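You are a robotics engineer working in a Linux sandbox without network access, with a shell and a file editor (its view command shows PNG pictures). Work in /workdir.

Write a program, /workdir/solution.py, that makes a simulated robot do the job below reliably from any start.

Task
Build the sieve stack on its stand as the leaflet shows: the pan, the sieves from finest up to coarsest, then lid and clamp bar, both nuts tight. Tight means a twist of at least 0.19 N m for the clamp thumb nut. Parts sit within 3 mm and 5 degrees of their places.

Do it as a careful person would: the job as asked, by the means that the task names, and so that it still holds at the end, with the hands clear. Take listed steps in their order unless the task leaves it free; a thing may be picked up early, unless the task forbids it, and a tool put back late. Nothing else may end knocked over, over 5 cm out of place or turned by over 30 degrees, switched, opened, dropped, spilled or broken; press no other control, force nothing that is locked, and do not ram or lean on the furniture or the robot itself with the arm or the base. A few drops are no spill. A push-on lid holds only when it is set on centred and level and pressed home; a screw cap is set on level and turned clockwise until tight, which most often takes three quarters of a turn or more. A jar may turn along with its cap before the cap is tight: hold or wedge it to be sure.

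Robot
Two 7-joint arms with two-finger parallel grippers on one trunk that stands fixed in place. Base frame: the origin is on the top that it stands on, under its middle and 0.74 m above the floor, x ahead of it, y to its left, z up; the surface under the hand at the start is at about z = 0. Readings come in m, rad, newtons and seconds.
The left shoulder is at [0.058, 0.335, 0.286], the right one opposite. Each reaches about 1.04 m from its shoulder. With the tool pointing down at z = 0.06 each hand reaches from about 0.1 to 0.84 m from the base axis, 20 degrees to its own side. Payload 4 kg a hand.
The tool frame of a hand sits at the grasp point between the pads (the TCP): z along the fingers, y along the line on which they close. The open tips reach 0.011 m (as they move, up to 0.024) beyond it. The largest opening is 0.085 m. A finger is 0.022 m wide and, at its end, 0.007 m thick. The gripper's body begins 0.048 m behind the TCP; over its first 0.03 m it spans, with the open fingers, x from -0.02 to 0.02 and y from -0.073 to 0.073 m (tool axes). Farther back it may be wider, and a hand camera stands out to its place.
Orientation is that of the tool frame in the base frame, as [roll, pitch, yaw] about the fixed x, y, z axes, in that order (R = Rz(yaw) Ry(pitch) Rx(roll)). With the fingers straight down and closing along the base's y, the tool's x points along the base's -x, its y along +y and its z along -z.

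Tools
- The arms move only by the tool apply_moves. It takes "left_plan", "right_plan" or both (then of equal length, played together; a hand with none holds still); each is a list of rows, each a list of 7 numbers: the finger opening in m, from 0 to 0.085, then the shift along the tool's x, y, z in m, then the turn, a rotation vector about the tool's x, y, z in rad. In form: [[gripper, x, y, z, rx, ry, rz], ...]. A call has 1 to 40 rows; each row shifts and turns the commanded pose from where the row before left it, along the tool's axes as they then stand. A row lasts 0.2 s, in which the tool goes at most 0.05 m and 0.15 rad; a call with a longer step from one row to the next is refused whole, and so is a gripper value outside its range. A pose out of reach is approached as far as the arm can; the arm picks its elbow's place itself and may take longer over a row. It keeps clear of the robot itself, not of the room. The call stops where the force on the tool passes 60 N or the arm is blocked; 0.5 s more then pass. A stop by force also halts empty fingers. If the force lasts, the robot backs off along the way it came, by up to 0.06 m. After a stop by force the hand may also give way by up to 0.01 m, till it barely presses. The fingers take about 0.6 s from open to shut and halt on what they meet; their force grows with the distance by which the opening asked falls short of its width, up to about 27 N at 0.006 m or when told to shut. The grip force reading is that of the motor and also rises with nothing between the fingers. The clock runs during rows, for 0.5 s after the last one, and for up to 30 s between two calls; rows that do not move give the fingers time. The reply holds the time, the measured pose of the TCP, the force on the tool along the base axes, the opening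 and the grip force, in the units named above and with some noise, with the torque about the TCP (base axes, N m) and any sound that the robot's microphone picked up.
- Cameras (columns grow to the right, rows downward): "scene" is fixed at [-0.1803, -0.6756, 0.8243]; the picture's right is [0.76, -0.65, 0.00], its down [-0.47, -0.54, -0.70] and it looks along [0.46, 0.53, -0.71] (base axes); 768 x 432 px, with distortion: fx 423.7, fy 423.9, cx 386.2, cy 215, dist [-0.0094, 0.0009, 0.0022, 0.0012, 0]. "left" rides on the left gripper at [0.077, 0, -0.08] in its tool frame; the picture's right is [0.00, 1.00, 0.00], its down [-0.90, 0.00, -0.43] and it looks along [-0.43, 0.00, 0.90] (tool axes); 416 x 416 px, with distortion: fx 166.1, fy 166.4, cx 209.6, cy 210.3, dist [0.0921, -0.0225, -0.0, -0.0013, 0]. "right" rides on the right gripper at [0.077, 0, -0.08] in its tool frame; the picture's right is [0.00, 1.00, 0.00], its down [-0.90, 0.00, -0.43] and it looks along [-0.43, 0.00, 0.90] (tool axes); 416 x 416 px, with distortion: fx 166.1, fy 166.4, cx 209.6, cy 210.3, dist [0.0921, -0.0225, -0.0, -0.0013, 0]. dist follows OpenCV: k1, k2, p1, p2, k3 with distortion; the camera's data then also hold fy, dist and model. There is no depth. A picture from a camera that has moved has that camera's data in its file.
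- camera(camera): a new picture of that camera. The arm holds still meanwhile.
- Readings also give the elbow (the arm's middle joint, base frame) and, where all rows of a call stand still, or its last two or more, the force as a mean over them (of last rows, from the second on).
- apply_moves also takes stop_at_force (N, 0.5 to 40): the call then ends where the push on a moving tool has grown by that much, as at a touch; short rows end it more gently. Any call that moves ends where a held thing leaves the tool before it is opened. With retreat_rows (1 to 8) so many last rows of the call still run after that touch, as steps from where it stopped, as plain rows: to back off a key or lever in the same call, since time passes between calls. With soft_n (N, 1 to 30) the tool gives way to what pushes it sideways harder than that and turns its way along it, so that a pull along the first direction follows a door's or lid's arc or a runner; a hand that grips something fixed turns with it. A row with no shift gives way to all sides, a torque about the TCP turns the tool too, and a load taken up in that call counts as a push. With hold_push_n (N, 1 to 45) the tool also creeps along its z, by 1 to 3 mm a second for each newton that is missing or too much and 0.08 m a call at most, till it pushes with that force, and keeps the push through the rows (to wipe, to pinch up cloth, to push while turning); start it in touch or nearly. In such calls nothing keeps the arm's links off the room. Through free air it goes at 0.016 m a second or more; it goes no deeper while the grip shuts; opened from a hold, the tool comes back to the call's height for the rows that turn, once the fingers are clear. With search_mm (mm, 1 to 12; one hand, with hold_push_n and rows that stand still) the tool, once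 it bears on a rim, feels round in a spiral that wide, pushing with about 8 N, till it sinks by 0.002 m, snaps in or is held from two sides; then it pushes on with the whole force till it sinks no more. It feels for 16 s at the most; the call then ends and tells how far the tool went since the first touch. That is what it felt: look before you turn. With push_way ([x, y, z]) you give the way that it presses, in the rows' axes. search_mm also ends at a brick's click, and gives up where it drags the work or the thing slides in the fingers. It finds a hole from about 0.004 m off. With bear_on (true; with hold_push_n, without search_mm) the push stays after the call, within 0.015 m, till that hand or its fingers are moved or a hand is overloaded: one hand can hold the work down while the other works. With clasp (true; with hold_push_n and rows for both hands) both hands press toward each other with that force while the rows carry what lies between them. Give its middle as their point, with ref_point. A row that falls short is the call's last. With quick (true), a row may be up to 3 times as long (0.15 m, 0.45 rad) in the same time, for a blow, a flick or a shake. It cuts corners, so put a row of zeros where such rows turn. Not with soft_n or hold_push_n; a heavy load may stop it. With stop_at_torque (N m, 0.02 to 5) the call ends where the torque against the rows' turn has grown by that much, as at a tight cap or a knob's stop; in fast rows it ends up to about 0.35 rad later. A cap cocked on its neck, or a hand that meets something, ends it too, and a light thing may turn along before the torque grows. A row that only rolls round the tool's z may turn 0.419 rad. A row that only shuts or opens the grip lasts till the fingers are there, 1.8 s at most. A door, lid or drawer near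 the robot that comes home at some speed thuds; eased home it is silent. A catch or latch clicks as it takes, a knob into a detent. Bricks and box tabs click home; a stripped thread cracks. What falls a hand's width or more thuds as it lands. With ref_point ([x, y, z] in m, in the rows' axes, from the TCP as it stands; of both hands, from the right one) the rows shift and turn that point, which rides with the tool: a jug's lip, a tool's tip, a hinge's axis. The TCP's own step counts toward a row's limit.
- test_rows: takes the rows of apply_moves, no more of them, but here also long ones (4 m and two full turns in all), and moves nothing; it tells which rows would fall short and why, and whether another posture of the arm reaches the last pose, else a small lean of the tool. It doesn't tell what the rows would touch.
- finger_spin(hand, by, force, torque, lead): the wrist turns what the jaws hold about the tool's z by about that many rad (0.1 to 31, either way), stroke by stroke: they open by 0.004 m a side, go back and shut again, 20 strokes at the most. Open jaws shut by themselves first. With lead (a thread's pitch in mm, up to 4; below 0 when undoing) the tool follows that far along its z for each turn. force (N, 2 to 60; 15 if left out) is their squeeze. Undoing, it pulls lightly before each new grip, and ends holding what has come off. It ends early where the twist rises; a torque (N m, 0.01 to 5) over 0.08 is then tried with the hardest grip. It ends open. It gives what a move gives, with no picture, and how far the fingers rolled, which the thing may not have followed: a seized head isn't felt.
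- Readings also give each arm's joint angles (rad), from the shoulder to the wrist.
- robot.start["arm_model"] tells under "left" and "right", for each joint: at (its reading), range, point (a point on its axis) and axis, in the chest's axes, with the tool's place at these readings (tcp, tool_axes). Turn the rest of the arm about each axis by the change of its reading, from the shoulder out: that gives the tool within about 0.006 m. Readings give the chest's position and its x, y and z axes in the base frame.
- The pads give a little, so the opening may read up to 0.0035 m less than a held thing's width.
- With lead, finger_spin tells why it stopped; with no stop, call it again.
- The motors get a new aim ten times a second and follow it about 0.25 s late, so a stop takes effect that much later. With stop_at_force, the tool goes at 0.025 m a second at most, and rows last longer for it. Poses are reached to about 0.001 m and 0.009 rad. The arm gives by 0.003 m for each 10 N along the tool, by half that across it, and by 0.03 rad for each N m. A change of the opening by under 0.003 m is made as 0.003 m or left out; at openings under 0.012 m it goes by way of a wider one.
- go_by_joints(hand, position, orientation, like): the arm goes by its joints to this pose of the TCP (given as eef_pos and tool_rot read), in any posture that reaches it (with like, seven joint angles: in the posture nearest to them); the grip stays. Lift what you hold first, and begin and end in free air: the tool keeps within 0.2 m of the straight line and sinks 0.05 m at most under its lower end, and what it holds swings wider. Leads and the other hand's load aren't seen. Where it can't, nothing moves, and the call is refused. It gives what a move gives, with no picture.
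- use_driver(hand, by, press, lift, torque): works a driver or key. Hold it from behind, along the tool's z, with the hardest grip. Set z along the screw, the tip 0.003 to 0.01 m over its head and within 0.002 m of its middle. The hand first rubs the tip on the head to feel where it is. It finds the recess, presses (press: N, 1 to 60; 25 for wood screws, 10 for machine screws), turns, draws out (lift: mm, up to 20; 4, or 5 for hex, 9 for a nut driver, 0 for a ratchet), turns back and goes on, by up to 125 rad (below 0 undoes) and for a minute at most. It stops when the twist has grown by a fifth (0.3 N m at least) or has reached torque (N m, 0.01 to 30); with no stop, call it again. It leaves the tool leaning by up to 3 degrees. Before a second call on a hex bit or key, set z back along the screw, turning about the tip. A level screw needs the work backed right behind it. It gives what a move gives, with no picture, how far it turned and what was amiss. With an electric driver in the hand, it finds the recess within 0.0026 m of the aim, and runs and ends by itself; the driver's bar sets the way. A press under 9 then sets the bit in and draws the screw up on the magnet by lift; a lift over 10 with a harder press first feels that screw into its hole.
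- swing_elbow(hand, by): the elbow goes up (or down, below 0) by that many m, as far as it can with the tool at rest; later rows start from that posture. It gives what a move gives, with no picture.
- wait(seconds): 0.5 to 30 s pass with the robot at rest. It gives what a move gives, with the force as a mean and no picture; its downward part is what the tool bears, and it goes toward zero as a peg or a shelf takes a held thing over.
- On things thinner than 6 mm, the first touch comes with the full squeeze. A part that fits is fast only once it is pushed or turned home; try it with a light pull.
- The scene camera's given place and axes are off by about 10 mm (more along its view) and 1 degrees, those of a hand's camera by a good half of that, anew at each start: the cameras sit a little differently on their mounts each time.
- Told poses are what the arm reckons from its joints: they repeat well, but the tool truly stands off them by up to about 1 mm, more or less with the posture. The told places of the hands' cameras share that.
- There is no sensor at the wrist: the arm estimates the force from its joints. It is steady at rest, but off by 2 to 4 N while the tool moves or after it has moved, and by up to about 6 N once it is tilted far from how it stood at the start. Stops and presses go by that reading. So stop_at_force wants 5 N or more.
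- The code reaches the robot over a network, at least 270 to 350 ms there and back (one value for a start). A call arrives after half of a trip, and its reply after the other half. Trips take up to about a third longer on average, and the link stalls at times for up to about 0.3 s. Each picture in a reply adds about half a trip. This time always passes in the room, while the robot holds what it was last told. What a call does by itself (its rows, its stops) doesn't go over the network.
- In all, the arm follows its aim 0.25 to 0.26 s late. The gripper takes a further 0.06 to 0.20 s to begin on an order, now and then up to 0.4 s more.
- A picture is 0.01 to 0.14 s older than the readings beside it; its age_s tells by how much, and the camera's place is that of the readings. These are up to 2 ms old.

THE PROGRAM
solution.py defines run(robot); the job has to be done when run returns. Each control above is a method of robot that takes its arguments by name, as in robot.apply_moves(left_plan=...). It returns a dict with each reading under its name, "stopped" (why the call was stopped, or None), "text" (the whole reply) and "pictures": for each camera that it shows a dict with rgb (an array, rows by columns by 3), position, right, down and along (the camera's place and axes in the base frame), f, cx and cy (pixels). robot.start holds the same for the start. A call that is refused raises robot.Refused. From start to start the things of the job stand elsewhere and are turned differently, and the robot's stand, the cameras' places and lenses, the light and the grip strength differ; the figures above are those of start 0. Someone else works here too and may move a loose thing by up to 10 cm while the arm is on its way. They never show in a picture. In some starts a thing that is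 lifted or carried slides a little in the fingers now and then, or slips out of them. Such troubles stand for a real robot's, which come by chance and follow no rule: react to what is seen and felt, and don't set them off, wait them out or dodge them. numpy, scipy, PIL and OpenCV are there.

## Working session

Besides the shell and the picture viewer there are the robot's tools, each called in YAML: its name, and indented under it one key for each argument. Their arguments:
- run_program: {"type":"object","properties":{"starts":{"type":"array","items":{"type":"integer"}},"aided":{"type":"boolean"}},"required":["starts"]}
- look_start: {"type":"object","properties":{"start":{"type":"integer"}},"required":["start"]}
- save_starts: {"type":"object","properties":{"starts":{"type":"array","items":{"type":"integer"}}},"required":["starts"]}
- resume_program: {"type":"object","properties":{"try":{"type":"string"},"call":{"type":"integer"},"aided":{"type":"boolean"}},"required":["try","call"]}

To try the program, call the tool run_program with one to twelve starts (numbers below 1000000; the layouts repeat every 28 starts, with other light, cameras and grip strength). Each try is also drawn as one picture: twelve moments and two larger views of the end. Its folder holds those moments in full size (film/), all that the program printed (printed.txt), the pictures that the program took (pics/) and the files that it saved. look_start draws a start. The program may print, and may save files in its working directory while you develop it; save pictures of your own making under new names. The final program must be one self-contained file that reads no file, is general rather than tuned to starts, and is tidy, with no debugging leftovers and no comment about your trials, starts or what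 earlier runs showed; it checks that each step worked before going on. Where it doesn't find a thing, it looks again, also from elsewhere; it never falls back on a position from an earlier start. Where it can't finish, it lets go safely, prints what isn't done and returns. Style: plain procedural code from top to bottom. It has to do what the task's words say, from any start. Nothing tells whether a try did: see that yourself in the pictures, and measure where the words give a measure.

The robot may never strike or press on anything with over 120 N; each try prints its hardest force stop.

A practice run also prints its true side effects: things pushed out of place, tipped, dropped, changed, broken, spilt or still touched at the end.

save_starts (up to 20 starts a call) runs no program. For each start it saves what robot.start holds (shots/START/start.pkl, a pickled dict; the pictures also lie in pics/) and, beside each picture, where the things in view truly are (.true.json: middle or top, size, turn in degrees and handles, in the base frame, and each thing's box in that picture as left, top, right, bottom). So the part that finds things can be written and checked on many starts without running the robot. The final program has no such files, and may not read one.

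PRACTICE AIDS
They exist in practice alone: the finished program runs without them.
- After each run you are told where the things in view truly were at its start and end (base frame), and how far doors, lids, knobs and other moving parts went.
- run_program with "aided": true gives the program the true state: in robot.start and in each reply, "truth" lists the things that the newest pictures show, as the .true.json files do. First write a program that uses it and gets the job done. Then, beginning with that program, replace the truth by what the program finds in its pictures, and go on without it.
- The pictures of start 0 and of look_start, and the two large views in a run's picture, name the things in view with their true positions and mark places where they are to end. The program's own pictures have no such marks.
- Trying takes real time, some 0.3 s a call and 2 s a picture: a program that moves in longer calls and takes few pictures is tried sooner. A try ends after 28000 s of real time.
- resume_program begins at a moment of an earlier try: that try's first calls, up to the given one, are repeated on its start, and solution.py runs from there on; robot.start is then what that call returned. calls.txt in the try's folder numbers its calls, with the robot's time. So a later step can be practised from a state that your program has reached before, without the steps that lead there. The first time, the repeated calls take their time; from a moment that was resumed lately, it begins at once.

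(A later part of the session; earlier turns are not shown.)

run_program:
  starts: [0,7,11,13,9,18,22,26]
  aided: true

```text
start 0: the program ran to its end; ended at 1680 s after 732 calls; force stops 0; side effects: none; picture: runs/016_start0/film.png
truly, at the start (base frame, m): sieve stand middle [0.323, -0.017, 0.117], turned 0.0 degrees; receiver pan middle [0.292, -0.499, 0.014], turned -138.0 degrees; small test sieve middle [0.054, 0.152, 0.014], turned 75.0 degrees; small test sieve middle [0.324, -0.329, 0.014], turned -92.0 degrees; small test sieve middle [0.211, 0.35, 0.014], turned -18.0 degrees; small test sieve middle [0.034, -0.13, 0.014], turned 6.0 degrees; small test sieve middle [0.509, 0.246, 0.014], turned -173.0 degrees; small test sieve middle [0.183, -0.333, 0.014], turned 84.0 degrees; small test sieve middle [0.316, 0.17, 0.014], turned -144.0 degrees; small test sieve middle [0.354, -0.188, 0.014], turned -107.0 degrees; sieve lid middle [0.218, 0.505, 0.016], turned -3.0 degrees; clamp bar middle [0.177, 0.001, 0.006], turned -87.0 degrees; clamp thumb nut middle [0.158, 0.211, 0.008], turned 138.0 degrees; clamp thumb nut middle [0.083, 0.021, 0.008], turned 2.0 degrees; leaflet middle [0.564, -0.297, 0.133], turned -93.0 degrees
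truly, at the end (base frame, m): sieve stand middle [0.323, -0.017, 0.117], turned 0.0 degrees; receiver pan middle [0.324, -0.017, 0.027], turned 177.0 degrees; small test sieve middle [0.324, -0.017, 0.047], turned -12.0 degrees; small test sieve middle [0.324, -0.017, 0.067], turned 136.0 degrees; small test sieve middle [0.324, -0.017, 0.087], turned -76.0 degrees; small test sieve middle [0.324, -0.018, 0.107], turned -79.0 degrees; small test sieve middle [0.324, -0.017, 0.127], turned 78.0 degrees; small test sieve middle [0.324, -0.018, 0.147], turned 28.0 degrees; small test sieve middle [0.323, -0.017, 0.167], turned -167.0 degrees; small test sieve middle [0.324, -0.017, 0.187], turned -70.0 degrees; sieve lid middle [0.324, -0.017, 0.209], turned -33.0 degrees; clamp bar middle [0.324, -0.017, 0.208], turned 180.0 degrees; clamp thumb nut middle [0.411, -0.017, 0.222], turned -57.0 degrees; clamp thumb nut middle [0.235, -0.017, 0.222], turned -110.0 degrees
The stack is built and both nuts are tight.

start 7: the program ran to its end; ended at 1848 s after 700 calls; force stops 0; side effects: none; picture: runs/016_start7/film.png
truly, at the start (base frame, m): sieve stand middle [0.361, 0.076, 0.117], turned 4.0 degrees; receiver pan middle [0.83, -0.121, 0.014], turned -116.0 degrees; small test sieve middle [0.206, -0.099, 0.014], turned -8.0 degrees; small test sieve middle [0.705, 0.048, 0.014], turned 7.0 degrees; small test sieve middle [0.045, -0.138, 0.014], turned -12.0 degrees; small test sieve middle [0.528, -0.22, 0.014], turned -161.0 degrees; small test sieve middle [0.025, 0.171, 0.014], turned -122.0 degrees; small test sieve middle [0.68, -0.091, 0.014], turned -9.0 degrees; small test sieve middle [0.175, 0.06, 0.014], turned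 5.0 degrees; small test sieve middle [0.553, 0.067, 0.014], turned 7.0 degrees; sieve lid middle [-0.136, -0.072, 0.016], turned 17.0 degrees; clamp bar middle [0.455, -0.055, 0.006], turned 3.0 degrees; clamp thumb nut middle [0.304, -0.292, 0.008], turned 53.0 degrees; clamp thumb nut middle [0.363, -0.275, 0.008], turned -73.0 degrees; leaflet middle [0.648, 0.289, 0.133], turned -6.0 degrees
truly, at the end (base frame, m): sieve stand middle [0.361, 0.076, 0.117], turned 4.0 degrees; receiver pan middle [0.361, 0.076, 0.027], turned -85.0 degrees; small test sieve middle [0.361, 0.076, 0.047], turned -121.0 degrees; small test sieve middle [0.361, 0.077, 0.067], turned -98.0 degrees; small test sieve middle [0.361, 0.077, 0.087], turned 82.0 degrees; small test sieve middle [0.361, 0.077, 0.107], turned -169.0 degrees; small test sieve middle [0.362, 0.076, 0.127], turned 171.0 degrees; small test sieve middle [0.361, 0.077, 0.147], turned -13.0 degrees; small test sieve middle [0.361, 0.076, 0.167], turned 33.0 degrees; small test sieve middle [0.361, 0.077, 0.187], turned 5.0 degrees; sieve lid middle [0.361, 0.077, 0.209], turned 157.0 degrees; clamp bar middle [0.361, 0.076, 0.208], turned 4.0 degrees; clamp thumb nut middle [0.448, 0.082, 0.222], turned -75.0 degrees; clamp thumb nut middle [0.273, 0.071, 0.222], turned 168.0 degrees
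The stack is built and both nuts are tight.

start 11: the program did not end by itself; ended at 186 s after 67 calls; force stops 0; side effects: none; picture: runs/016_start11/film.png
truly, at the start (base frame, m): sieve stand middle [0.461, 0.07, 0.117], turned 4.0 degrees; receiver pan middle [0.96, -0.065, 0.014], turned -148.0 degrees; small test sieve middle [0.386, -0.218, 0.014], turned 173.0 degrees; small test sieve middle [0.782, 0.018, 0.014], turned -12.0 degrees; small test sieve middle [0.066, -0.152, 0.014], turned -56.0 degrees; small test sieve middle [0.553, -0.229, 0.014], turned -179.0 degrees; small test sieve middle [0.127, 0.023, 0.014], turned 4.0 degrees; small test sieve middle [0.736, -0.181, 0.014], turned 114.0 degrees; small test sieve middle [0.262, 0.038, 0.014], turned 3.0 degrees; small test sieve middle [0.648, 0.04, 0.014], turned 0.0 degrees; sieve lid middle [-0.018, 0.163, 0.016], turned -109.0 degrees; clamp bar middle [0.469, -0.048, 0.006], turned -3.0 degrees; clamp thumb nut middle [0.232, -0.232, 0.008], turned -32.0 degrees; clamp thumb nut middle [0.274, -0.161, 0.008], turned -110.0 degrees; leaflet middle [0.808, 0.267, 0.133], turned 3.0 degrees
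truly, at the end (base frame, m): sieve stand middle [0.461, 0.07, 0.117], turned 4.0 degrees; receiver pan middle [0.96, -0.065, 0.014], turned -148.0 degrees; small test sieve middle [0.386, -0.218, 0.014], turned 173.0 degrees; small test sieve middle [0.782, 0.018, 0.014], turned -12.0 degrees; small test sieve middle [0.066, -0.152, 0.014], turned -56.0 degrees; small test sieve middle [0.553, -0.229, 0.014], turned -179.0 degrees; small test sieve middle [0.127, 0.023, 0.014], turned 4.0 degrees; small test sieve middle [0.736, -0.181, 0.014], turned 114.0 degrees; small test sieve middle [0.262, 0.038, 0.014], turned 3.0 degrees; small test sieve middle [0.648, 0.04, 0.014], turned 0.0 degrees; sieve lid middle [-0.018, 0.163, 0.016], turned -109.0 degrees; clamp bar middle [0.469, -0.048, 0.006], turned -3.0 degrees; clamp thumb nut middle [0.232, -0.232, 0.008], turned -32.0 degrees; clamp thumb nut middle [0.274, -0.161, 0.008], turned -110.0 degrees

start 13: the program did not end by itself; ended at 128 s after 47 calls; force stops 0; side effects: none; picture: runs/016_start13/film.png
truly, at the start (base frame, m): sieve stand middle [0.413, -0.215, 0.117], turned -90.0 degrees; receiver pan middle [0.188, -0.726, 0.014], turned -73.0 degrees; small test sieve middle [0.126, -0.102, 0.014], turned 153.0 degrees; small test sieve middle [0.436, -0.57, 0.014], turned -66.0 degrees; small test sieve middle [0.153, 0.079, 0.014], turned 110.0 degrees; small test sieve middle [0.197, -0.434, 0.014], turned 97.0 degrees; small test sieve middle [0.39, 0.244, 0.014], turned -91.0 degrees; small test sieve middle [0.282, -0.575, 0.014], turned -103.0 degrees; small test sieve middle [0.503, 0.043, 0.014], turned -155.0 degrees; small test sieve middle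 [0.443, -0.395, 0.014], turned -89.0 degrees; sieve lid middle [0.221, 0.267, 0.016], turned -48.0 degrees; clamp bar middle [0.293, -0.289, 0.006], turned -89.0 degrees; clamp thumb nut middle [0.2, -0.317, 0.008], turned -66.0 degrees; clamp thumb nut middle [0.124, -0.215, 0.008], turned -61.0 degrees; leaflet middle [0.629, -0.384, 0.133], turned -91.0 degrees
truly, at the end (base frame, m): sieve stand middle [0.413, -0.215, 0.117], turned -90.0 degrees; receiver pan middle [0.188, -0.726, 0.014], turned -73.0 degrees; small test sieve middle [0.126, -0.102, 0.014], turned 153.0 degrees; small test sieve middle [0.436, -0.57, 0.014], turned -66.0 degrees; small test sieve middle [0.153, 0.079, 0.014], turned 110.0 degrees; small test sieve middle [0.197, -0.434, 0.014], turned 97.0 degrees; small test sieve middle [0.39, 0.244, 0.014], turned -91.0 degrees; small test sieve middle [0.282, -0.575, 0.014], turned -103.0 degrees; small test sieve middle [0.503, 0.043, 0.014], turned -155.0 degrees; small test sieve middle [0.443, -0.395, 0.014], turned -89.0 degrees; sieve lid middle [0.221, 0.267, 0.016], turned -48.0 degrees; clamp bar middle [0.293, -0.289, 0.006], turned -89.0 degrees; clamp thumb nut middle [0.2, -0.317, 0.008], turned -66.0 degrees; clamp thumb nut middle [0.124, -0.215, 0.008], turned -61.0 degrees

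start 9: the program ran to its end; ended at 1979 s after 962 calls; force stops 0; side effects: none; picture: runs/016_start9/film.png
truly, at the start (base frame, m): sieve stand middle [0.393, -0.019, 0.117], turned -91.0 degrees; receiver pan middle [0.358, -0.498, 0.014], turned 171.0 degrees; small test sieve middle [0.25, 0.178, 0.014], turned -90.0 degrees; small test sieve middle [0.387, -0.356, 0.014], turned -99.0 degrees; small test sieve middle [0.222, 0.319, 0.014], turned -107.0 degrees; small test sieve middle [0.147, -0.079, 0.014], turned 98.0 degrees; small test sieve middle [0.474, 0.321, 0.014], turned 178.0 degrees; small test sieve middle [0.177, -0.265, 0.014], turned -3.0 degrees; small test sieve middle [0.396, 0.189, 0.014], turned -93.0 degrees; small test sieve middle [0.365, -0.214, 0.014], turned -103.0 degrees; sieve lid middle [0.421, 0.485, 0.016], turned -97.0 degrees; clamp bar middle [0.283, -0.017, 0.006], turned -89.0 degrees; clamp thumb nut middle [0.142, 0.022, 0.008], turned -15.0 degrees; clamp thumb nut middle [0.21, 0.016, 0.008], turned -18.0 degrees; leaflet middle [0.61, -0.285, 0.133], turned -95.0 degrees
truly, at the end (base frame, m): sieve stand middle [0.393, -0.019, 0.117], turned -91.0 degrees; small test sieve middle [0.393, -0.019, 0.107], turned 59.0 degrees; small test sieve middle [0.393, -0.018, 0.127], turned -125.0 degrees; sieve lid middle [0.393, -0.019, 0.209], turned -98.0 degrees; clamp bar middle [0.393, -0.018, 0.208], turned -91.0 degrees; clamp thumb nut middle [0.391, -0.107, 0.222], turned -130.0 degrees; clamp thumb nut middle [0.395, 0.069, 0.222], turned -100.0 degrees
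the pan isn't where it was seen; trying again
the bar slipped out of the fingers; trying again
the first nut doesn't go over the rods; trying again
The stack is built and both nuts are tight.

start 18: the program ran to its end; ended at 2254 s after 959 calls; force stops 0; side effects: none; picture: runs/016_start18/film.png
truly, at the start (base frame, m): sieve stand middle [0.359, 0.054, 0.117], turned 7.0 degrees; receiver pan middle [0.81, 0.088, 0.014], turned -1.0 degrees; small test sieve middle [0.262, -0.269, 0.014], turned -92.0 degrees; small test sieve middle [0.679, 0.021, 0.014], turned 1.0 degrees; small test sieve middle [-0.049, -0.147, 0.014], turned -85.0 degrees; small test sieve middle [0.573, -0.136, 0.014], turned 5.0 degrees; small test sieve middle [0.138, 0.206, 0.014], turned 13.0 degrees; small test sieve middle [0.666, -0.278, 0.014], turned 95.0 degrees; small test sieve middle [0.159, 0.054, 0.014], turned 1.0 degrees; small test sieve middle [0.547, 0.033, 0.014], turned -6.0 degrees; clamp bar middle [0.344, -0.072, 0.006], turned -4.0 degrees; clamp thumb nut middle [0.447, -0.146, 0.008], turned 45.0 degrees; clamp thumb nut middle [0.308, -0.158, 0.008], turned -152.0 degrees; leaflet middle [0.672, 0.295, 0.133], turned 3.0 degrees
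truly, at the end (base frame, m): sieve stand middle [0.359, 0.054, 0.117], turned 7.0 degrees; receiver pan middle [0.359, 0.054, 0.027], turned -51.0 degrees; small test sieve middle [0.359, 0.054, 0.047], turned -172.0 degrees; small test sieve middle [0.359, 0.054, 0.067], turned 13.0 degrees; small test sieve middle [0.359, 0.055, 0.087], turned 31.0 degrees; small test sieve middle [0.359, 0.054, 0.107], turned -13.0 degrees; small test sieve middle [0.359, 0.054, 0.127], turned -66.0 degrees; small test sieve middle [0.358, 0.055, 0.147], turned 110.0 degrees; small test sieve middle [0.358, 0.054, 0.167], turned -119.0 degrees; small test sieve middle [0.359, 0.054, 0.187], turned -6.0 degrees; sieve lid middle [0.359, 0.055, 0.209], turned 161.0 degrees; clamp bar middle [0.36, 0.054, 0.208], turned 8.0 degrees; clamp thumb nut middle [0.446, 0.065, 0.222], turned -110.0 degrees; clamp thumb nut middle [0.272, 0.043, 0.222], turned 149.0 degrees
the bar doesn't show where it should in the fingers; trying again
The stack is built and both nuts are tight.

start 22: the program ran to its end; ended at 1680 s after 745 calls; force stops 0; side effects: none; picture: runs/016_start22/film.png
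truly, at the start (base frame, m): sieve stand middle [0.462, 0.042, 0.117], turned 1.0 degrees; receiver pan middle [0.933, 0.024, 0.014], turned -133.0 degrees; small test sieve middle [0.36, -0.208, 0.014], turned 34.0 degrees; small test sieve middle [0.775, 0.021, 0.014], turned 0.0 degrees; small test sieve middle [0.163, -0.131, 0.014], turned -21.0 degrees; small test sieve middle [0.641, -0.15, 0.014], turned -21.0 degrees; small test sieve middle [0.175, 0.201, 0.014], turned -130.0 degrees; small test sieve middle [0.82, -0.187, 0.014], turned 172.0 degrees; small test sieve middle [0.234, 0.024, 0.014], turned 0.0 degrees; small test sieve middle [0.644, 0.006, 0.014], turned -4.0 degrees; sieve lid middle [0.005, -0.151, 0.016], turned 103.0 degrees; clamp bar middle [0.446, -0.068, 0.006], turned 0.0 degrees; clamp thumb nut middle [0.519, -0.161, 0.008], turned -47.0 degrees; clamp thumb nut middle [0.516, -0.223, 0.008], turned 164.0 degrees; leaflet middle [0.723, 0.307, 0.133], turned -1.0 degrees
truly, at the end (base frame, m): sieve stand middle [0.462, 0.042, 0.117], turned 1.0 degrees; receiver pan middle [0.462, 0.042, 0.027], turned -74.0 degrees; small test sieve middle [0.463, 0.042, 0.047], turned 91.0 degrees; small test sieve middle [0.463, 0.042, 0.067], turned -14.0 degrees; small test sieve middle [0.462, 0.042, 0.087], turned 67.0 degrees; small test sieve middle [0.462, 0.042, 0.107], turned -34.0 degrees; small test sieve middle [0.462, 0.043, 0.127], turned -43.0 degrees; small test sieve middle [0.462, 0.042, 0.147], turned -131.0 degrees; small test sieve middle [0.462, 0.042, 0.167], turned 82.0 degrees; small test sieve middle [0.462, 0.043, 0.187], turned -22.0 degrees; sieve lid middle [0.462, 0.042, 0.209], turned -178.0 degrees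; clamp bar middle [0.463, 0.043, 0.208], turned 1.0 degrees; clamp thumb nut middle [0.374, 0.041, 0.222], turned -148.0 degrees; clamp thumb nut middle [0.55, 0.044, 0.222], turned 44.0 degrees
the orange slipped out of the fingers; trying again
the red slipped out of the fingers; trying again
the bar slipped out of the fingers; trying again
The stack is built and both nuts are tight.

start 26: the program ran to its end; ended at 1762 s after 853 calls; force stops 0; side effects: none; picture: runs/016_start26/film.png
truly, at the start (base frame, m): sieve stand middle [0.349, 0.084, 0.117], turned 1.0 degrees; receiver pan middle [0.907, -0.101, 0.014], turned 115.0 degrees; small test sieve middle [0.27, -0.248, 0.014], turned -177.0 degrees; small test sieve middle [0.782, 0.049, 0.014], turned 2.0 degrees; small test sieve middle [0.049, -0.178, 0.014], turned -109.0 degrees; small test sieve middle [0.541, -0.09, 0.014], turned 6.0 degrees; small test sieve middle [0.002, 0.138, 0.014], turned 27.0 degrees; small test sieve middle [0.734, -0.245, 0.014], turned -8.0 degrees; small test sieve middle [0.145, 0.08, 0.014], turned -2.0 degrees; small test sieve middle [0.568, 0.093, 0.014], turned -21.0 degrees; sieve lid middle [-0.149, 0.037, 0.016], turned -87.0 degrees; clamp bar middle [0.361, -0.054, 0.006], turned -7.0 degrees; clamp thumb nut middle [0.495, -0.193, 0.008], turned -107.0 degrees; clamp thumb nut middle [0.204, -0.109, 0.008], turned -170.0 degrees; leaflet middle [0.576, 0.304, 0.133], turned 1.0 degrees
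truly, at the end (base frame, m): sieve stand middle [0.349, 0.084, 0.117], turned 1.0 degrees; receiver pan middle [0.35, 0.084, 0.027], turned -117.0 degrees; small test sieve middle [0.35, 0.085, 0.047], turned 91.0 degrees; small test sieve middle [0.35, 0.085, 0.067], turned 85.0 degrees; small test sieve middle [0.35, 0.085, 0.087], turned 155.0 degrees; small test sieve middle [0.351, 0.084, 0.107], turned -20.0 degrees; small test sieve middle [0.35, 0.084, 0.127], turned -73.0 degrees; small test sieve middle [0.35, 0.084, 0.147], turned 8.0 degrees; small test sieve middle [0.35, 0.084, 0.167], turned -127.0 degrees; small test sieve middle [0.35, 0.084, 0.187], turned -10.0 degrees; sieve lid middle [0.35, 0.084, 0.209], turned 161.0 degrees; clamp bar middle [0.35, 0.084, 0.208], turned 2.0 degrees; clamp thumb nut middle [0.261, 0.082, 0.222], turned -155.0 degrees; clamp thumb nut middle [0.437, 0.086, 0.222], turned 6.0 degrees
The stack is built and both nuts are tight.
```

```bash
cd /workdir && for s in 11 13; do echo == $s; ls runs/016_start$s; tail -5 runs/016_start$s/log.txt; cat runs/016_start$s/printed.txt | tail; tail -3 runs/016_start$s/calls.txt | cut -c1-200; done; free -m; dmesg 2>/dev/null | tail -5; df -h /workdir | tail -1
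```

```text
== 11
calls.txt
film
film.png
log.txt
pics
printed.txt
solution.py
start.pkl
views.pkl
  137.8 #45 survey 14 views cpu 28.1
65 183.6 s go_by_joints
66 185.6 s go_by_joints
67 185.9 s camera
== 13
calls.txt
film
film.png
log.txt
pics
printed.txt
solution.py
start.pkl
views.pkl
  104.0 #36 survey 14 views cpu 14.4
45 123.2 s camera
46 127.8 s go_by_joints
47 128.2 s camera
               total        used        free      shared  buff/cache   available
Mem:            3984         353        3611          13         247        3631
Swap:              0           0           0
/dev/vda        252G  4.6G   77G   6% /
```

```bash
cd /workdir && grep -n -E "PRINT|RAISED|SLID|DONE|hand_over|put_back|find_again" runs/016_start9/log.txt | cut -c1-220; echo; grep -n -E "PRINT|RAISED|SLID|hand_over|put_back|find_again" runs/016_start18/log.txt | cut -c1-220; echo;  grep -n -E "PRINT|RAISED|SLID|hand_over|put_back|find_again" runs/016_start22/log.txt | cut -c1-220
```

```text
12:  291.3 #104 pick_up RAISED the pan isn't where it was seen
13:  291.3 #104 install RAISED the pan isn't where it was seen
14:  291.3 #104 PRINT the pan isn't where it was seen; trying again
15:  302.3 #110 find_again pan [ 0.2796 -0.505   0.    ] cpu 0.7
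26:  344.9 #135 SLID pan [-0.2 -0.   0.5] [0.002 0.    0.   ] m 0.73 0.85 err [-0.5 -0.1 -0.7] tilt 0
33:  361.9 #142 SLID pan [ 0.2  0.  -0.7] [-0.    -0.001 -0.   ] m 0.73 0.84 err [ 0.1  0.7 -0.7] tilt 0
37:  367.7 #146 install DONE pan cpu 1.7
62:  427.3 #186 install DONE purple cpu 2.0
84:  482.3 #219 install DONE yellow cpu 1.5
92:  506.4 #236 SLID blue [ 0.4  0.  -0.8] [0.    0.004 0.   ] m 0.76 0.93 err [-0.4  0.4 -0.2] tilt 0
95:  517.8 #243 SLID blue [0.  0.2 0.6] [-0.01  -0.001  0.   ] m 0.82 0.94 err [ 0.3  0.2 -0.3] tilt 1
111:  545.3 #264 install DONE blue cpu 1.9
122:  576.3 #287 SLID orange [0.1 0.2 3.3] [-0.01  -0.002  0.   ] m 0.31 0.95 err [-0.6  0.   0.4] tilt 0
133:  594.9 #298 install DONE orange cpu 1.5
141:  618.6 #314 SLID black [ 1.1 -0.2 -2.2] [0.011 0.006 0.002] m 0.61 0.89 err [-0.5  0.   0.4] tilt 1
144:  630.8 #321 SLID black [1.6 0.2 3.3] [-0.01   0.094 -0.002] m 0.37 0.86 err [-0.1  0.6 -0.2] tilt 6
159:  654.8 #340 install DONE black cpu 1.9
183:  734.9 #384 install DONE green cpu 1.7
191:  766.4 #402 SLID white [ 0.   0.1 -0.9] [-0.005 -0.002  0.   ] m 0.79 0.90 err [ 0.1  1.  -0.1] tilt 0
194:  777.5 #409 SLID white [-0.1  0.   0.3] [-0.002  0.001  0.   ] m 0.59 0.71 err [-0.4  0.   0.4] tilt 0
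207:  796.4 #424 install DONE white cpu 2.0
228:  840.0 #455 install DONE red cpu 1.6
239:  878.9 #480 SLID lid [ 0.8 -0.1 -1.1] [ 0.005 -0.007  0.003] m 0.86 0.96 err [-0.1  0.5  0.9] tilt 0
255:  900.7 #501 install DONE lid cpu 1.8
262:  922.3 #514 hand_over RAISED the bar slipped out of the fingers
263:  922.3 #514 install RAISED the bar slipped out of the fingers
264:  922.3 #514 PRINT the bar slipped out of the fingers; trying again
265:  928.4 #519 find_again bar [ 0.2902 -0.0025  0.    ] cpu 0.5
269:  948.6 #531 SLID bar [ 2.2  0.1 -3.8] [-0.009  0.031 -0.002] m 0.79 0.91 err [0.8 0.8 4.2] tilt 0
271:  967.0 #540 SLID bar [-2.5  0.   6.6] [-0.001 -0.121 -0.   ] m 0.36 0.94 err [0.  0.1 2. ] tilt 6
275:  976.7 #544 hand_over bar [0.6202 0.0801 0.    ] cpu 1.1
308: 1061.2 #605 SLID bar [ 1.7  0.1 -1.6] [-0.018  0.004 -0.   ] m 0.75 0.97 err [0.3 0.3 1.6] tilt 0
319: 1081.0 #618 install DONE bar cpu 4.0
327: 1109.5 #636 SLID first nut [0.3 0.1 2.2] [-0.006 -0.022  0.   ] m 0.40 0.83 err [-1.4 -1.4 -2.3] tilt 0
436: 1231.9 #757 install RAISED the first nut doesn't go over the rods
437: 1231.9 #757 PRINT the first nut doesn't go over the rods; trying again
442: 1249.1 #765 put_back  cpu 0.2
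443: 1253.5 #768 find_again first nut [0.3784 0.163  0.    ] cpu 0.5
463: 1298.7 #801 install DONE first nut cpu 1.4
480: 1335.8 #829 install DONE second nut cpu 1.1
534: 1976.3 #961 PRINT The stack is built and both nuts are tight.

17:  335.9 #135 SLID pan [-0.1  0.2 -0.6] [-0.006  0.003 -0.004] m 0.79 0.91 err [-1.   0.2 -0.7] tilt 1
25:  354.4 #144 SLID pan [ 1.2  0.2 -1.9] [-0.008  0.001 -0.005] m 0.54 0.91 err [-1.5 -0.3 -0.1] tilt 2
50:  415.6 #187 SLID purple [-0.2  0.3  0.4] [-0.016 -0.005  0.   ] m 0.77 0.91 err [0.4 0.2 0.2] tilt 1
146:  654.4 #339 SLID black [0.2 0.2 0.1] [-0.011  0.002  0.   ] m 0.71 0.80 err [ 0.7  0.4 -0.4] tilt 0
167:  697.2 #370 SLID green [0.2 0.1 0.8] [-0.004 -0.01   0.   ] m 0.72 0.83 err [-0.8 -0.6 -1.8] tilt 0
170:  705.7 #376 SLID green [-0.1 -0.1  0.5] [0.006 0.004 0.   ] m 0.77 0.86 err [ 0.1 -0.2 -1.1] tilt 1
191:  760.9 #410 SLID white [0.2 0.2 0.3] [-0.012  0.001 -0.   ] m 0.84 0.93 err [ 0.  -0.3 -0.4] tilt 0
302: 1021.0 #597 SLID bar [ 0.1  0.  -0.2] [-0.     0.008  0.   ] m 0.39 0.63 err [-1.1  0.4 -0.2] tilt 1
305: 1025.0 #599 SLID bar [-3.2 -0.  -1.1] [ 0.001 -0.038 -0.002] m 0.31 0.41 err [0.1 0.7 2.9] tilt 0
306: 1025.0 #599 install RAISED the bar doesn't show where it should in the fingers
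307: 1025.0 #599 PRINT the bar doesn't show where it should in the fingers; trying again
308: 1034.5 #604 SLID bar [3.2 0.  1. ] [-0.002  0.036  0.002] m 0.22 0.54 err [-1.   0.  -0.8] tilt 0
312: 1043.7 #608 put_back  cpu 0.5
313: 1085.0 #623 find_again bar [0.2989 0.2806 0.    ] cpu 2.8
370: 1229.6 #730 SLID bar [ 0.7 -0.1 -0.8] [0.007 0.023 0.005] m 0.79 0.96 err [-0.3 -0.7  1. ] tilt 2
478: 2247.5 #957 PRINT The stack is built and both nuts are tight.

12:  278.3 #102 SLID pan [ 0.2 -0.5 -1.4] [ 0.015 -0.033  0.015] m 0.54 0.86 err [ 1.   0.9 -0.9] tilt 2
15:  295.2 #111 SLID pan [-0.4  0.1  0.5] [-0.003  0.013 -0.003] m 0.81 0.94 err [ 0.8  0.1 -1.2] tilt 1
19:  310.8 #118 SLID pan [-0.2  0.2  0.4] [-0.006 -0.014 -0.006] m 0.82 0.92 err [ 0.  1. -1.] tilt 0
24:  316.0 #122 SLID pan [ 0.4 -0.4 -1.3] [0.012 0.003 0.013] m 0.58 0.95 err [ 0.3  0.6 -0.9] tilt 2
26:  318.3 #125 SLID pan [-0.3  0.2  0.4] [-0.005 -0.007 -0.006] m 0.85 0.93 err [ 0.6  0.6 -0.6] tilt 1
64:  416.2 #188 SLID yellow [ 0.1  0.4 -1.5] [-0.02  -0.004 -0.004] m 0.68 0.95 err [ 0.8 -0.1 -0.5] tilt 1
114:  535.7 #262 install RAISED the orange slipped out of the fingers
115:  535.7 #262 PRINT the orange slipped out of the fingers; trying again
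116:  545.2 #267 find_again orange [ 0.6084 -0.1251  0.    ] cpu 0.5
147:  629.0 #319 SLID black [-0.   0.7 -1.8] [-0.031 -0.007  0.007] m 0.43 0.87 err [ 0.1 -0.5 -0.2] tilt 2
150:  643.0 #326 SLID black [-0.9 -0.1  1.1] [ 0.007 -0.045 -0.001] m 0.30 0.83 err [ 0.7  0.  -0.6] tilt 3
169:  685.4 #353 SLID green [ 0.5 -0.4 -1.9] [ 0.013 -0.007  0.013] m 0.69 0.90 err [ 0.   0.8 -0.3] tilt 2
172:  698.8 #360 SLID green [ 0.4 -0.1 -0.3] [0.005 0.007 0.005] m 0.78 0.87 err [-0.1  0.4 -0.7] tilt 3
194:  759.5 #395 SLID white [-0.1 -0.2  0.3] [ 0.01  -0.006 -0.   ] m 0.69 0.85 err [ 1.2 -0.  -0.3] tilt 1
216:  806.3 #426 pick_up RAISED the red slipped out of the fingers
217:  806.3 #426 install RAISED the red slipped out of the fingers
218:  806.3 #426 PRINT the red slipped out of the fingers; trying again
219:  812.8 #430 find_again red [0.646  0.0087 0.    ] cpu 0.5
259:  919.3 #497 SLID lid [-0.1  0.   1.5] [-0.001 -0.003  0.   ] m 0.90 0.98 err [ 0.4  0.1 -0.5] tilt 0
275:  956.2 #522 pick_up RAISED the bar slipped out of the fingers
276:  956.2 #522 install RAISED the bar slipped out of the fingers
277:  956.2 #522 PRINT the bar slipped out of the fingers; trying again
278:  962.7 #527 find_again bar [ 0.4448 -0.0686  0.    ] cpu 0.5
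296: 1010.6 #557 SLID bar [ 0.1  0.  -0.7] [-0.004 -0.016 -0.002] m 0.70 0.80 err [ 0.2 -0.2  0.9] tilt 0
386: 1674.1 #743 PRINT The stack is built and both nuts are tight.
```

```bash
cd /workdir && sed -n 319,362p runs/016_start9/log.txt | cut -c1-200; echo ...; sed -n 428,482p runs/016_start9/log.txt | cut -c1-200
```

```text
 1081.0 #618 install DONE bar cpu 4.0
 1090.2 #622    fit track nut d [-0.1 -0.4  0. ] r [0. 0. 0.] m 0.91 seen 1.00 err [0.5 1.2 0. ] tilt 0
 1093.4 #624    fit track nut d [-0.3  0.1  0. ] r [0. 0. 0.] m 0.80 seen 1.00 err [0.2 1.2 0. ] tilt 0
 1098.5 #628    fit take_hold nut d [-0.3 -0.2  0. ] r [0. 0. 0.] m 0.80 seen 0.71 err [-0.4  0.7  0. ] tilt 0
 1098.5 #628    grip m 0.80 err [-0.4  0.7  0. ] tilt 0
 1100.6 #629 pick_up first nut right hold 0 lean 0.0 w 0.0261 off [0.0003 0.     0.0268] q [ 1.16  0.47 -0.    2.03  0.    0.64 -0.64] cpu 0.3
 1104.9 #632    fit find_top bar d [-0.1  0.2  0. ] r [0.    0.    0.003] m 0.81 seen 0.78 err [-0.3  0.9  1. ] tilt 0
 1107.2 #634    fit find_rod rod d [-0.8 -1.4  0. ] r [0. 0. 0.] m 0.87 seen 1.00 err [-0.7  0.4  0. ] tilt 0
 1109.5 #636 SLID first nut [0.3 0.1 2.2] [-0.006 -0.022  0.   ] m 0.40 0.83 err [-1.4 -1.4 -2.3] tilt 0
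 1111.3 #638    grip m 0.80 err [-2.4 -1.2 -2.8] tilt 1
 1111.3 #638 line_up [-0.04 -0.07  0.25] [-0.0041  0.0007  0.0018] F [-1.8  0.6 -2.7] cpu 0.1
 1114.2 #639    touch
 1114.2 #639 lower True at [0.3946 0.0704 0.232 ] - aim [-0.  -0.4  5. ] F [-1.1  0.7 -1. ] cpu 0.0
 1114.2 #640    grip m 0.80 err [-2.5 -1.7 -2.1] tilt 1
 1115.9 #642    grip m 0.80 err [-1.7 -1.6 -2.2] tilt 2
 1117.5 #644    grip m 0.79 err [-2.  -1.6 -2. ] tilt 1
 1119.1 #646    grip m 0.78 err [-1.9 -1.4 -2.2] tilt 1
 1120.7 #648    grip m 0.80 err [-1.6 -1.  -2.5] tilt 2
 1120.7 #648 line_up [-0.24  0.22  0.48] [ 0.008  -0.0005  0.0008] F [-0.7 -0.1 -1.8] cpu 0.3
 1123.6 #649    touch
 1123.6 #649 lower True at [0.3944 0.0713 0.2321] - aim [-0.2  0.5  5.1] F [-1.3  0.6 -0.1] cpu 0.0
 1123.6 #650    grip m 0.79 err [-1.6 -1.6 -2.2] tilt 2
 1125.4 #652    grip m 0.80 err [-1.7 -1.9 -3. ] tilt 1
 1127.0 #654    grip m 0.78 err [-2.  -0.9 -2.1] tilt 1
 1127.0 #654 line_up [ 0.36  0.19 -0.12] [-0.0042 -0.0006  0.0005] F [-0.5  0.3 -1.2] cpu 0.2
 1129.7 #655    touch
 1129.7 #655 lower True at [0.3959 0.0714 0.2319] - aim [0.3 0.5 4.9] F [-1.9 -0.7  0.2] cpu 0.0
 1129.7 #656    grip m 0.78 err [-2.1 -0.9 -2.2] tilt 2
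 1131.5 #658    grip m 0.79 err [-2.3 -1.  -2.9] tilt 1
 1133.1 #660    grip m 0.79 err [-1.9 -1.4 -2.6] tilt 2
 1133.1 #660 line_up [-0.06 -0.06  0.44] [ 0.0069 -0.0003  0.0009] F [-0.8 -0.2 -1.5] cpu 0.2
 1136.0 #661    touch
 1136.0 #661 lower True at [0.3953 0.0719 0.2317] - aim [0.2 0.2 4.7] F [-0.9  0.6 -0.8] cpu 0.0
 1136.0 #662    grip m 0.78 err [-1.9 -1.2 -2.2] tilt 1
 1137.8 #664    grip m 0.80 err [-1.8 -1.4 -2.1] tilt 1
 1139.4 #666    grip m 0.78 err [-2.1 -1.3 -2.8] tilt 2
 1141.0 #668    grip m 0.79 err [-2.2 -1.5 -1.9] tilt 1
 1141.0 #668 line_up [-0.36 -0.21  0.06] [-0.0055 -0.0004  0.0005] F [ 1.3 -0.6 -1.8] cpu 0.2
 1144.0 #669    touch
 1144.0 #669 lower True at [0.3941 0.0721 0.232 ] - aim [-0.1  0.3  5. ] F [-0.4 -0.4 -0.4] cpu 0.0
 1144.0 #670    grip m 0.78 err [-2.1 -1.2 -2.3] tilt 2
 1145.8 #672    grip m 0.80 err [-1.9 -1.3 -2.7] tilt 1
 1147.5 #674    grip m 0.78 err [-1.7 -1.5 -3. ] tilt 2
 1149.1 #676    grip m 0.80 err [-2.3 -1.2 -2.2] tilt 1
...
 1223.8 #749 lower True at [0.3948 0.0695 0.2316] - aim [0.2 0.4 4.6] F [-0.9  0.3  0.3] cpu 0.0
 1223.8 #750    grip m 0.76 err [-2.3 -1.6 -2.6] tilt 1
 1225.6 #752    grip m 0.76 err [-2.6 -1.7 -2.6] tilt 1
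 1227.2 #754    grip m 0.76 err [-1.7 -1.5 -2.4] tilt 1
 1227.2 #754 line_up [ 0.4  -0.08  0.61] [-0.0005 -0.0006  0.0041] F [ 1.7  1.6 -1.9] cpu 0.2
 1230.1 #755    touch
 1230.1 #755 lower True at [0.3962 0.0696 0.2316] - aim [0.3 0.  4.6] F [0.7 1.9 0.3] cpu 0.0
 1230.1 #756    grip m 0.77 err [-1.8 -1.5 -2.7] tilt 1
 1231.9 #757 install RAISED the first nut doesn't go over the rods
 1231.9 #757 PRINT the first nut doesn't go over the rods; trying again
 1239.8 #761    grip m 0.80 err [ 0.9 -0.8 -2.2] tilt 1
 1242.9 #762 lower False at [0.3807 0.1589 0.0306] - aim [ 0.7 -1.1  0.6] F [-0.4  1.5 -1.6] cpu 0.0
 1246.5 #763    touch
 1246.5 #763 lower True at [ 0.3806  0.161  -0.0025] - aim [0.6 1.  5.5] F [-0.3  0.9 -1.2] cpu 0.0
 1249.1 #765 put_back  cpu 0.2
 1253.5 #768 find_again first nut [0.3784 0.163  0.    ] cpu 0.5
 1260.1 #771    fit track nut d [0.4 0.1 0. ] r [0. 0. 0.] m 0.88 seen 1.00 err [-0.2  1.1  0. ] tilt 0
 1263.3 #773    fit track nut d [-0.4 -0.5  0. ] r [0. 0. 0.] m 0.83 seen 1.00 err [-0.6  0.6  0. ] tilt 0
 1269.1 #777    fit take_hold nut d [-0.2 -0.3  0. ] r [0. 0. 0.] m 0.81 seen 0.74 err [-0.8  0.4  0. ] tilt 0
 1269.1 #777    grip m 0.81 err [-0.8  0.4  0. ] tilt 0
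 1271.1 #778 pick_up first nut right hold 0 lean 0.0 w 0.0267 off [-0.0006 -0.      0.0285] q [ 1.    0.85  0.    1.25 -0.    1.04  0.05] cpu 0.2
 1277.6 #782    fit find_top bar d [ 0.  -0.1  0. ] r [0.    0.    0.001] m 0.82 seen 0.78 err [-0.3  0.8  1. ] tilt 0
 1280.4 #784    fit find_rod rod d [-0.5 -0.9  0. ] r [0. 0. 0.] m 0.91 seen 1.00 err [-0.5  0.9  0. ] tilt 0
 1282.8 #786    grip m 0.77 err [-1.4 -0.3  0.3] tilt 0
 1285.2 #788    grip m 0.75 err [-0.3 -0.3 -0.5] tilt 0
 1286.7 #790    grip m 0.75 err [-1.  -0.6  0.3] tilt 0
 1288.3 #792    grip m 0.75 err [-1.  -0.6 -0.2] tilt 0
 1289.9 #794    grip m 0.75 err [-1.1 -0.   0.3] tilt 0
 1289.9 #794 line_up [-1.11  0.07  0.28] [-0.0075 -0.0005  0.0006] F [-1.   0.3 -1. ] cpu 0.3
 1292.7 #795 lower False at [0.3943 0.0698 0.2268] - aim [ 0.3 -0.1 -0.2] F [-2.5 -2.6 -0.9] cpu 0.0
 1292.7 #796    grip m 0.74 err [-0.8 -0.4 -0.7] tilt 0
 1295.2 #797    touch
 1295.2 #797 lower True at [0.3942 0.0694 0.2222] - aim [-0.  -0.2  8.2] F [-0.5  0.8 -0.2] cpu 0.0
 1295.2 #798    grip m 0.71 err [-1.   0.1 -0.3] tilt 0
 1297.0 #800    fit check_seat nut d [ 0.5 -0.   0.4] r [0. 0. 0.] m 0.75 seen 1.00 err [-0.4  0.8  0.4] tilt 0
 1298.7 #801 install DONE first nut cpu 1.4
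 1305.9 #806    fit track nut d [-0.8 -0.1  0. ] r [0. 0. 0.] m 0.88 seen 1.00 err [0.5 1.  0. ] tilt 0
 1309.1 #808    fit track nut d [-0.3  0.1  0. ] r [0. 0. 0.] m 0.83 seen 1.00 err [0.1 1.1 0. ] tilt 0
 1314.6 #812    fit take_hold nut d [-0.6 -0.6  0. ] r [0. 0. 0.] m 0.77 seen 0.74 err [-0.4  0.5  0. ] tilt 0
 1314.6 #812    grip m 0.77 err [-0.4  0.5  0. ] tilt 0
 1316.6 #813 pick_up second nut right hold 0 lean 0.0 w 0.0267 off [0.0004 0.     0.0281] q [ 1.34  0.45 -0.    2.08  0.    0.61 -0.55] cpu 0.2
 1320.7 #816    fit find_top bar d [0.3 0.1 0. ] r [ 0.     0.    -0.001] m 0.69 seen 0.96 err [0.  0.9 1. ] tilt 0
 1322.9 #818    fit find_rod rod d [-1.2 -0.7  0. ] r [0. 0. 0.] m 0.90 seen 1.00 err [-1.6  1.2  0. ] tilt 0
 1325.1 #820    grip m 0.75 err [-0.8  0.1 -0.4] tilt 1
 1326.6 #822    grip m 0.70 err [-0.1 -0.1 -0.5] tilt 0
 1326.6 #822 line_up [-0.01 -0.32 -0.5 ] [-0.0024 -0.0014  0.0023] F [-2.2  0.  -1.2] cpu 0.1
 1329.2 #823 lower False at [ 0.3903 -0.1062  0.2283] - aim [ 0.4 -0.3  1.3] F [ 0.3 -1.7  0. ] cpu 0.0
 1329.2 #824    grip m 0.74 err [-0.  -0.2  0.1] tilt 0
 1332.0 #825    touch
 1332.0 #825 lower True at [ 0.3906 -0.1067  0.2221] - aim [ 0.6 -0.4  8.1] F [-0.4  0.6 -1.2] cpu 0.0
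 1332.0 #826    grip m 0.60 err [-0.9  0.2 -0. ] tilt 0
 1333.9 #828    fit check_seat nut d [ 0.6 -0.5 -0. ] r [0. 0. 0.] m 0.72 seen 1.00 err [-0.4  0.7 -0. ] tilt 0
 1335.8 #829 install DONE second nut cpu 1.1
 1337.8 #831    fit over_nut nut d [-0.4  0.2  0. ] r [0. 0. 0.] m 0.85 seen 1.00 err [-0.8  1.   0. ] tilt 0
 1394.1 #837    spin {'hand': 'right', 'by': 12.0, 'torque': 0.3, 'lead': 1.25} {'stopped': None, 't': 1394.1, 'fingers rolled': 12.008, 'strokes': 5} [0.3949 0.0689 0.248 ] [ 0.14 -0.11  0.14]
```

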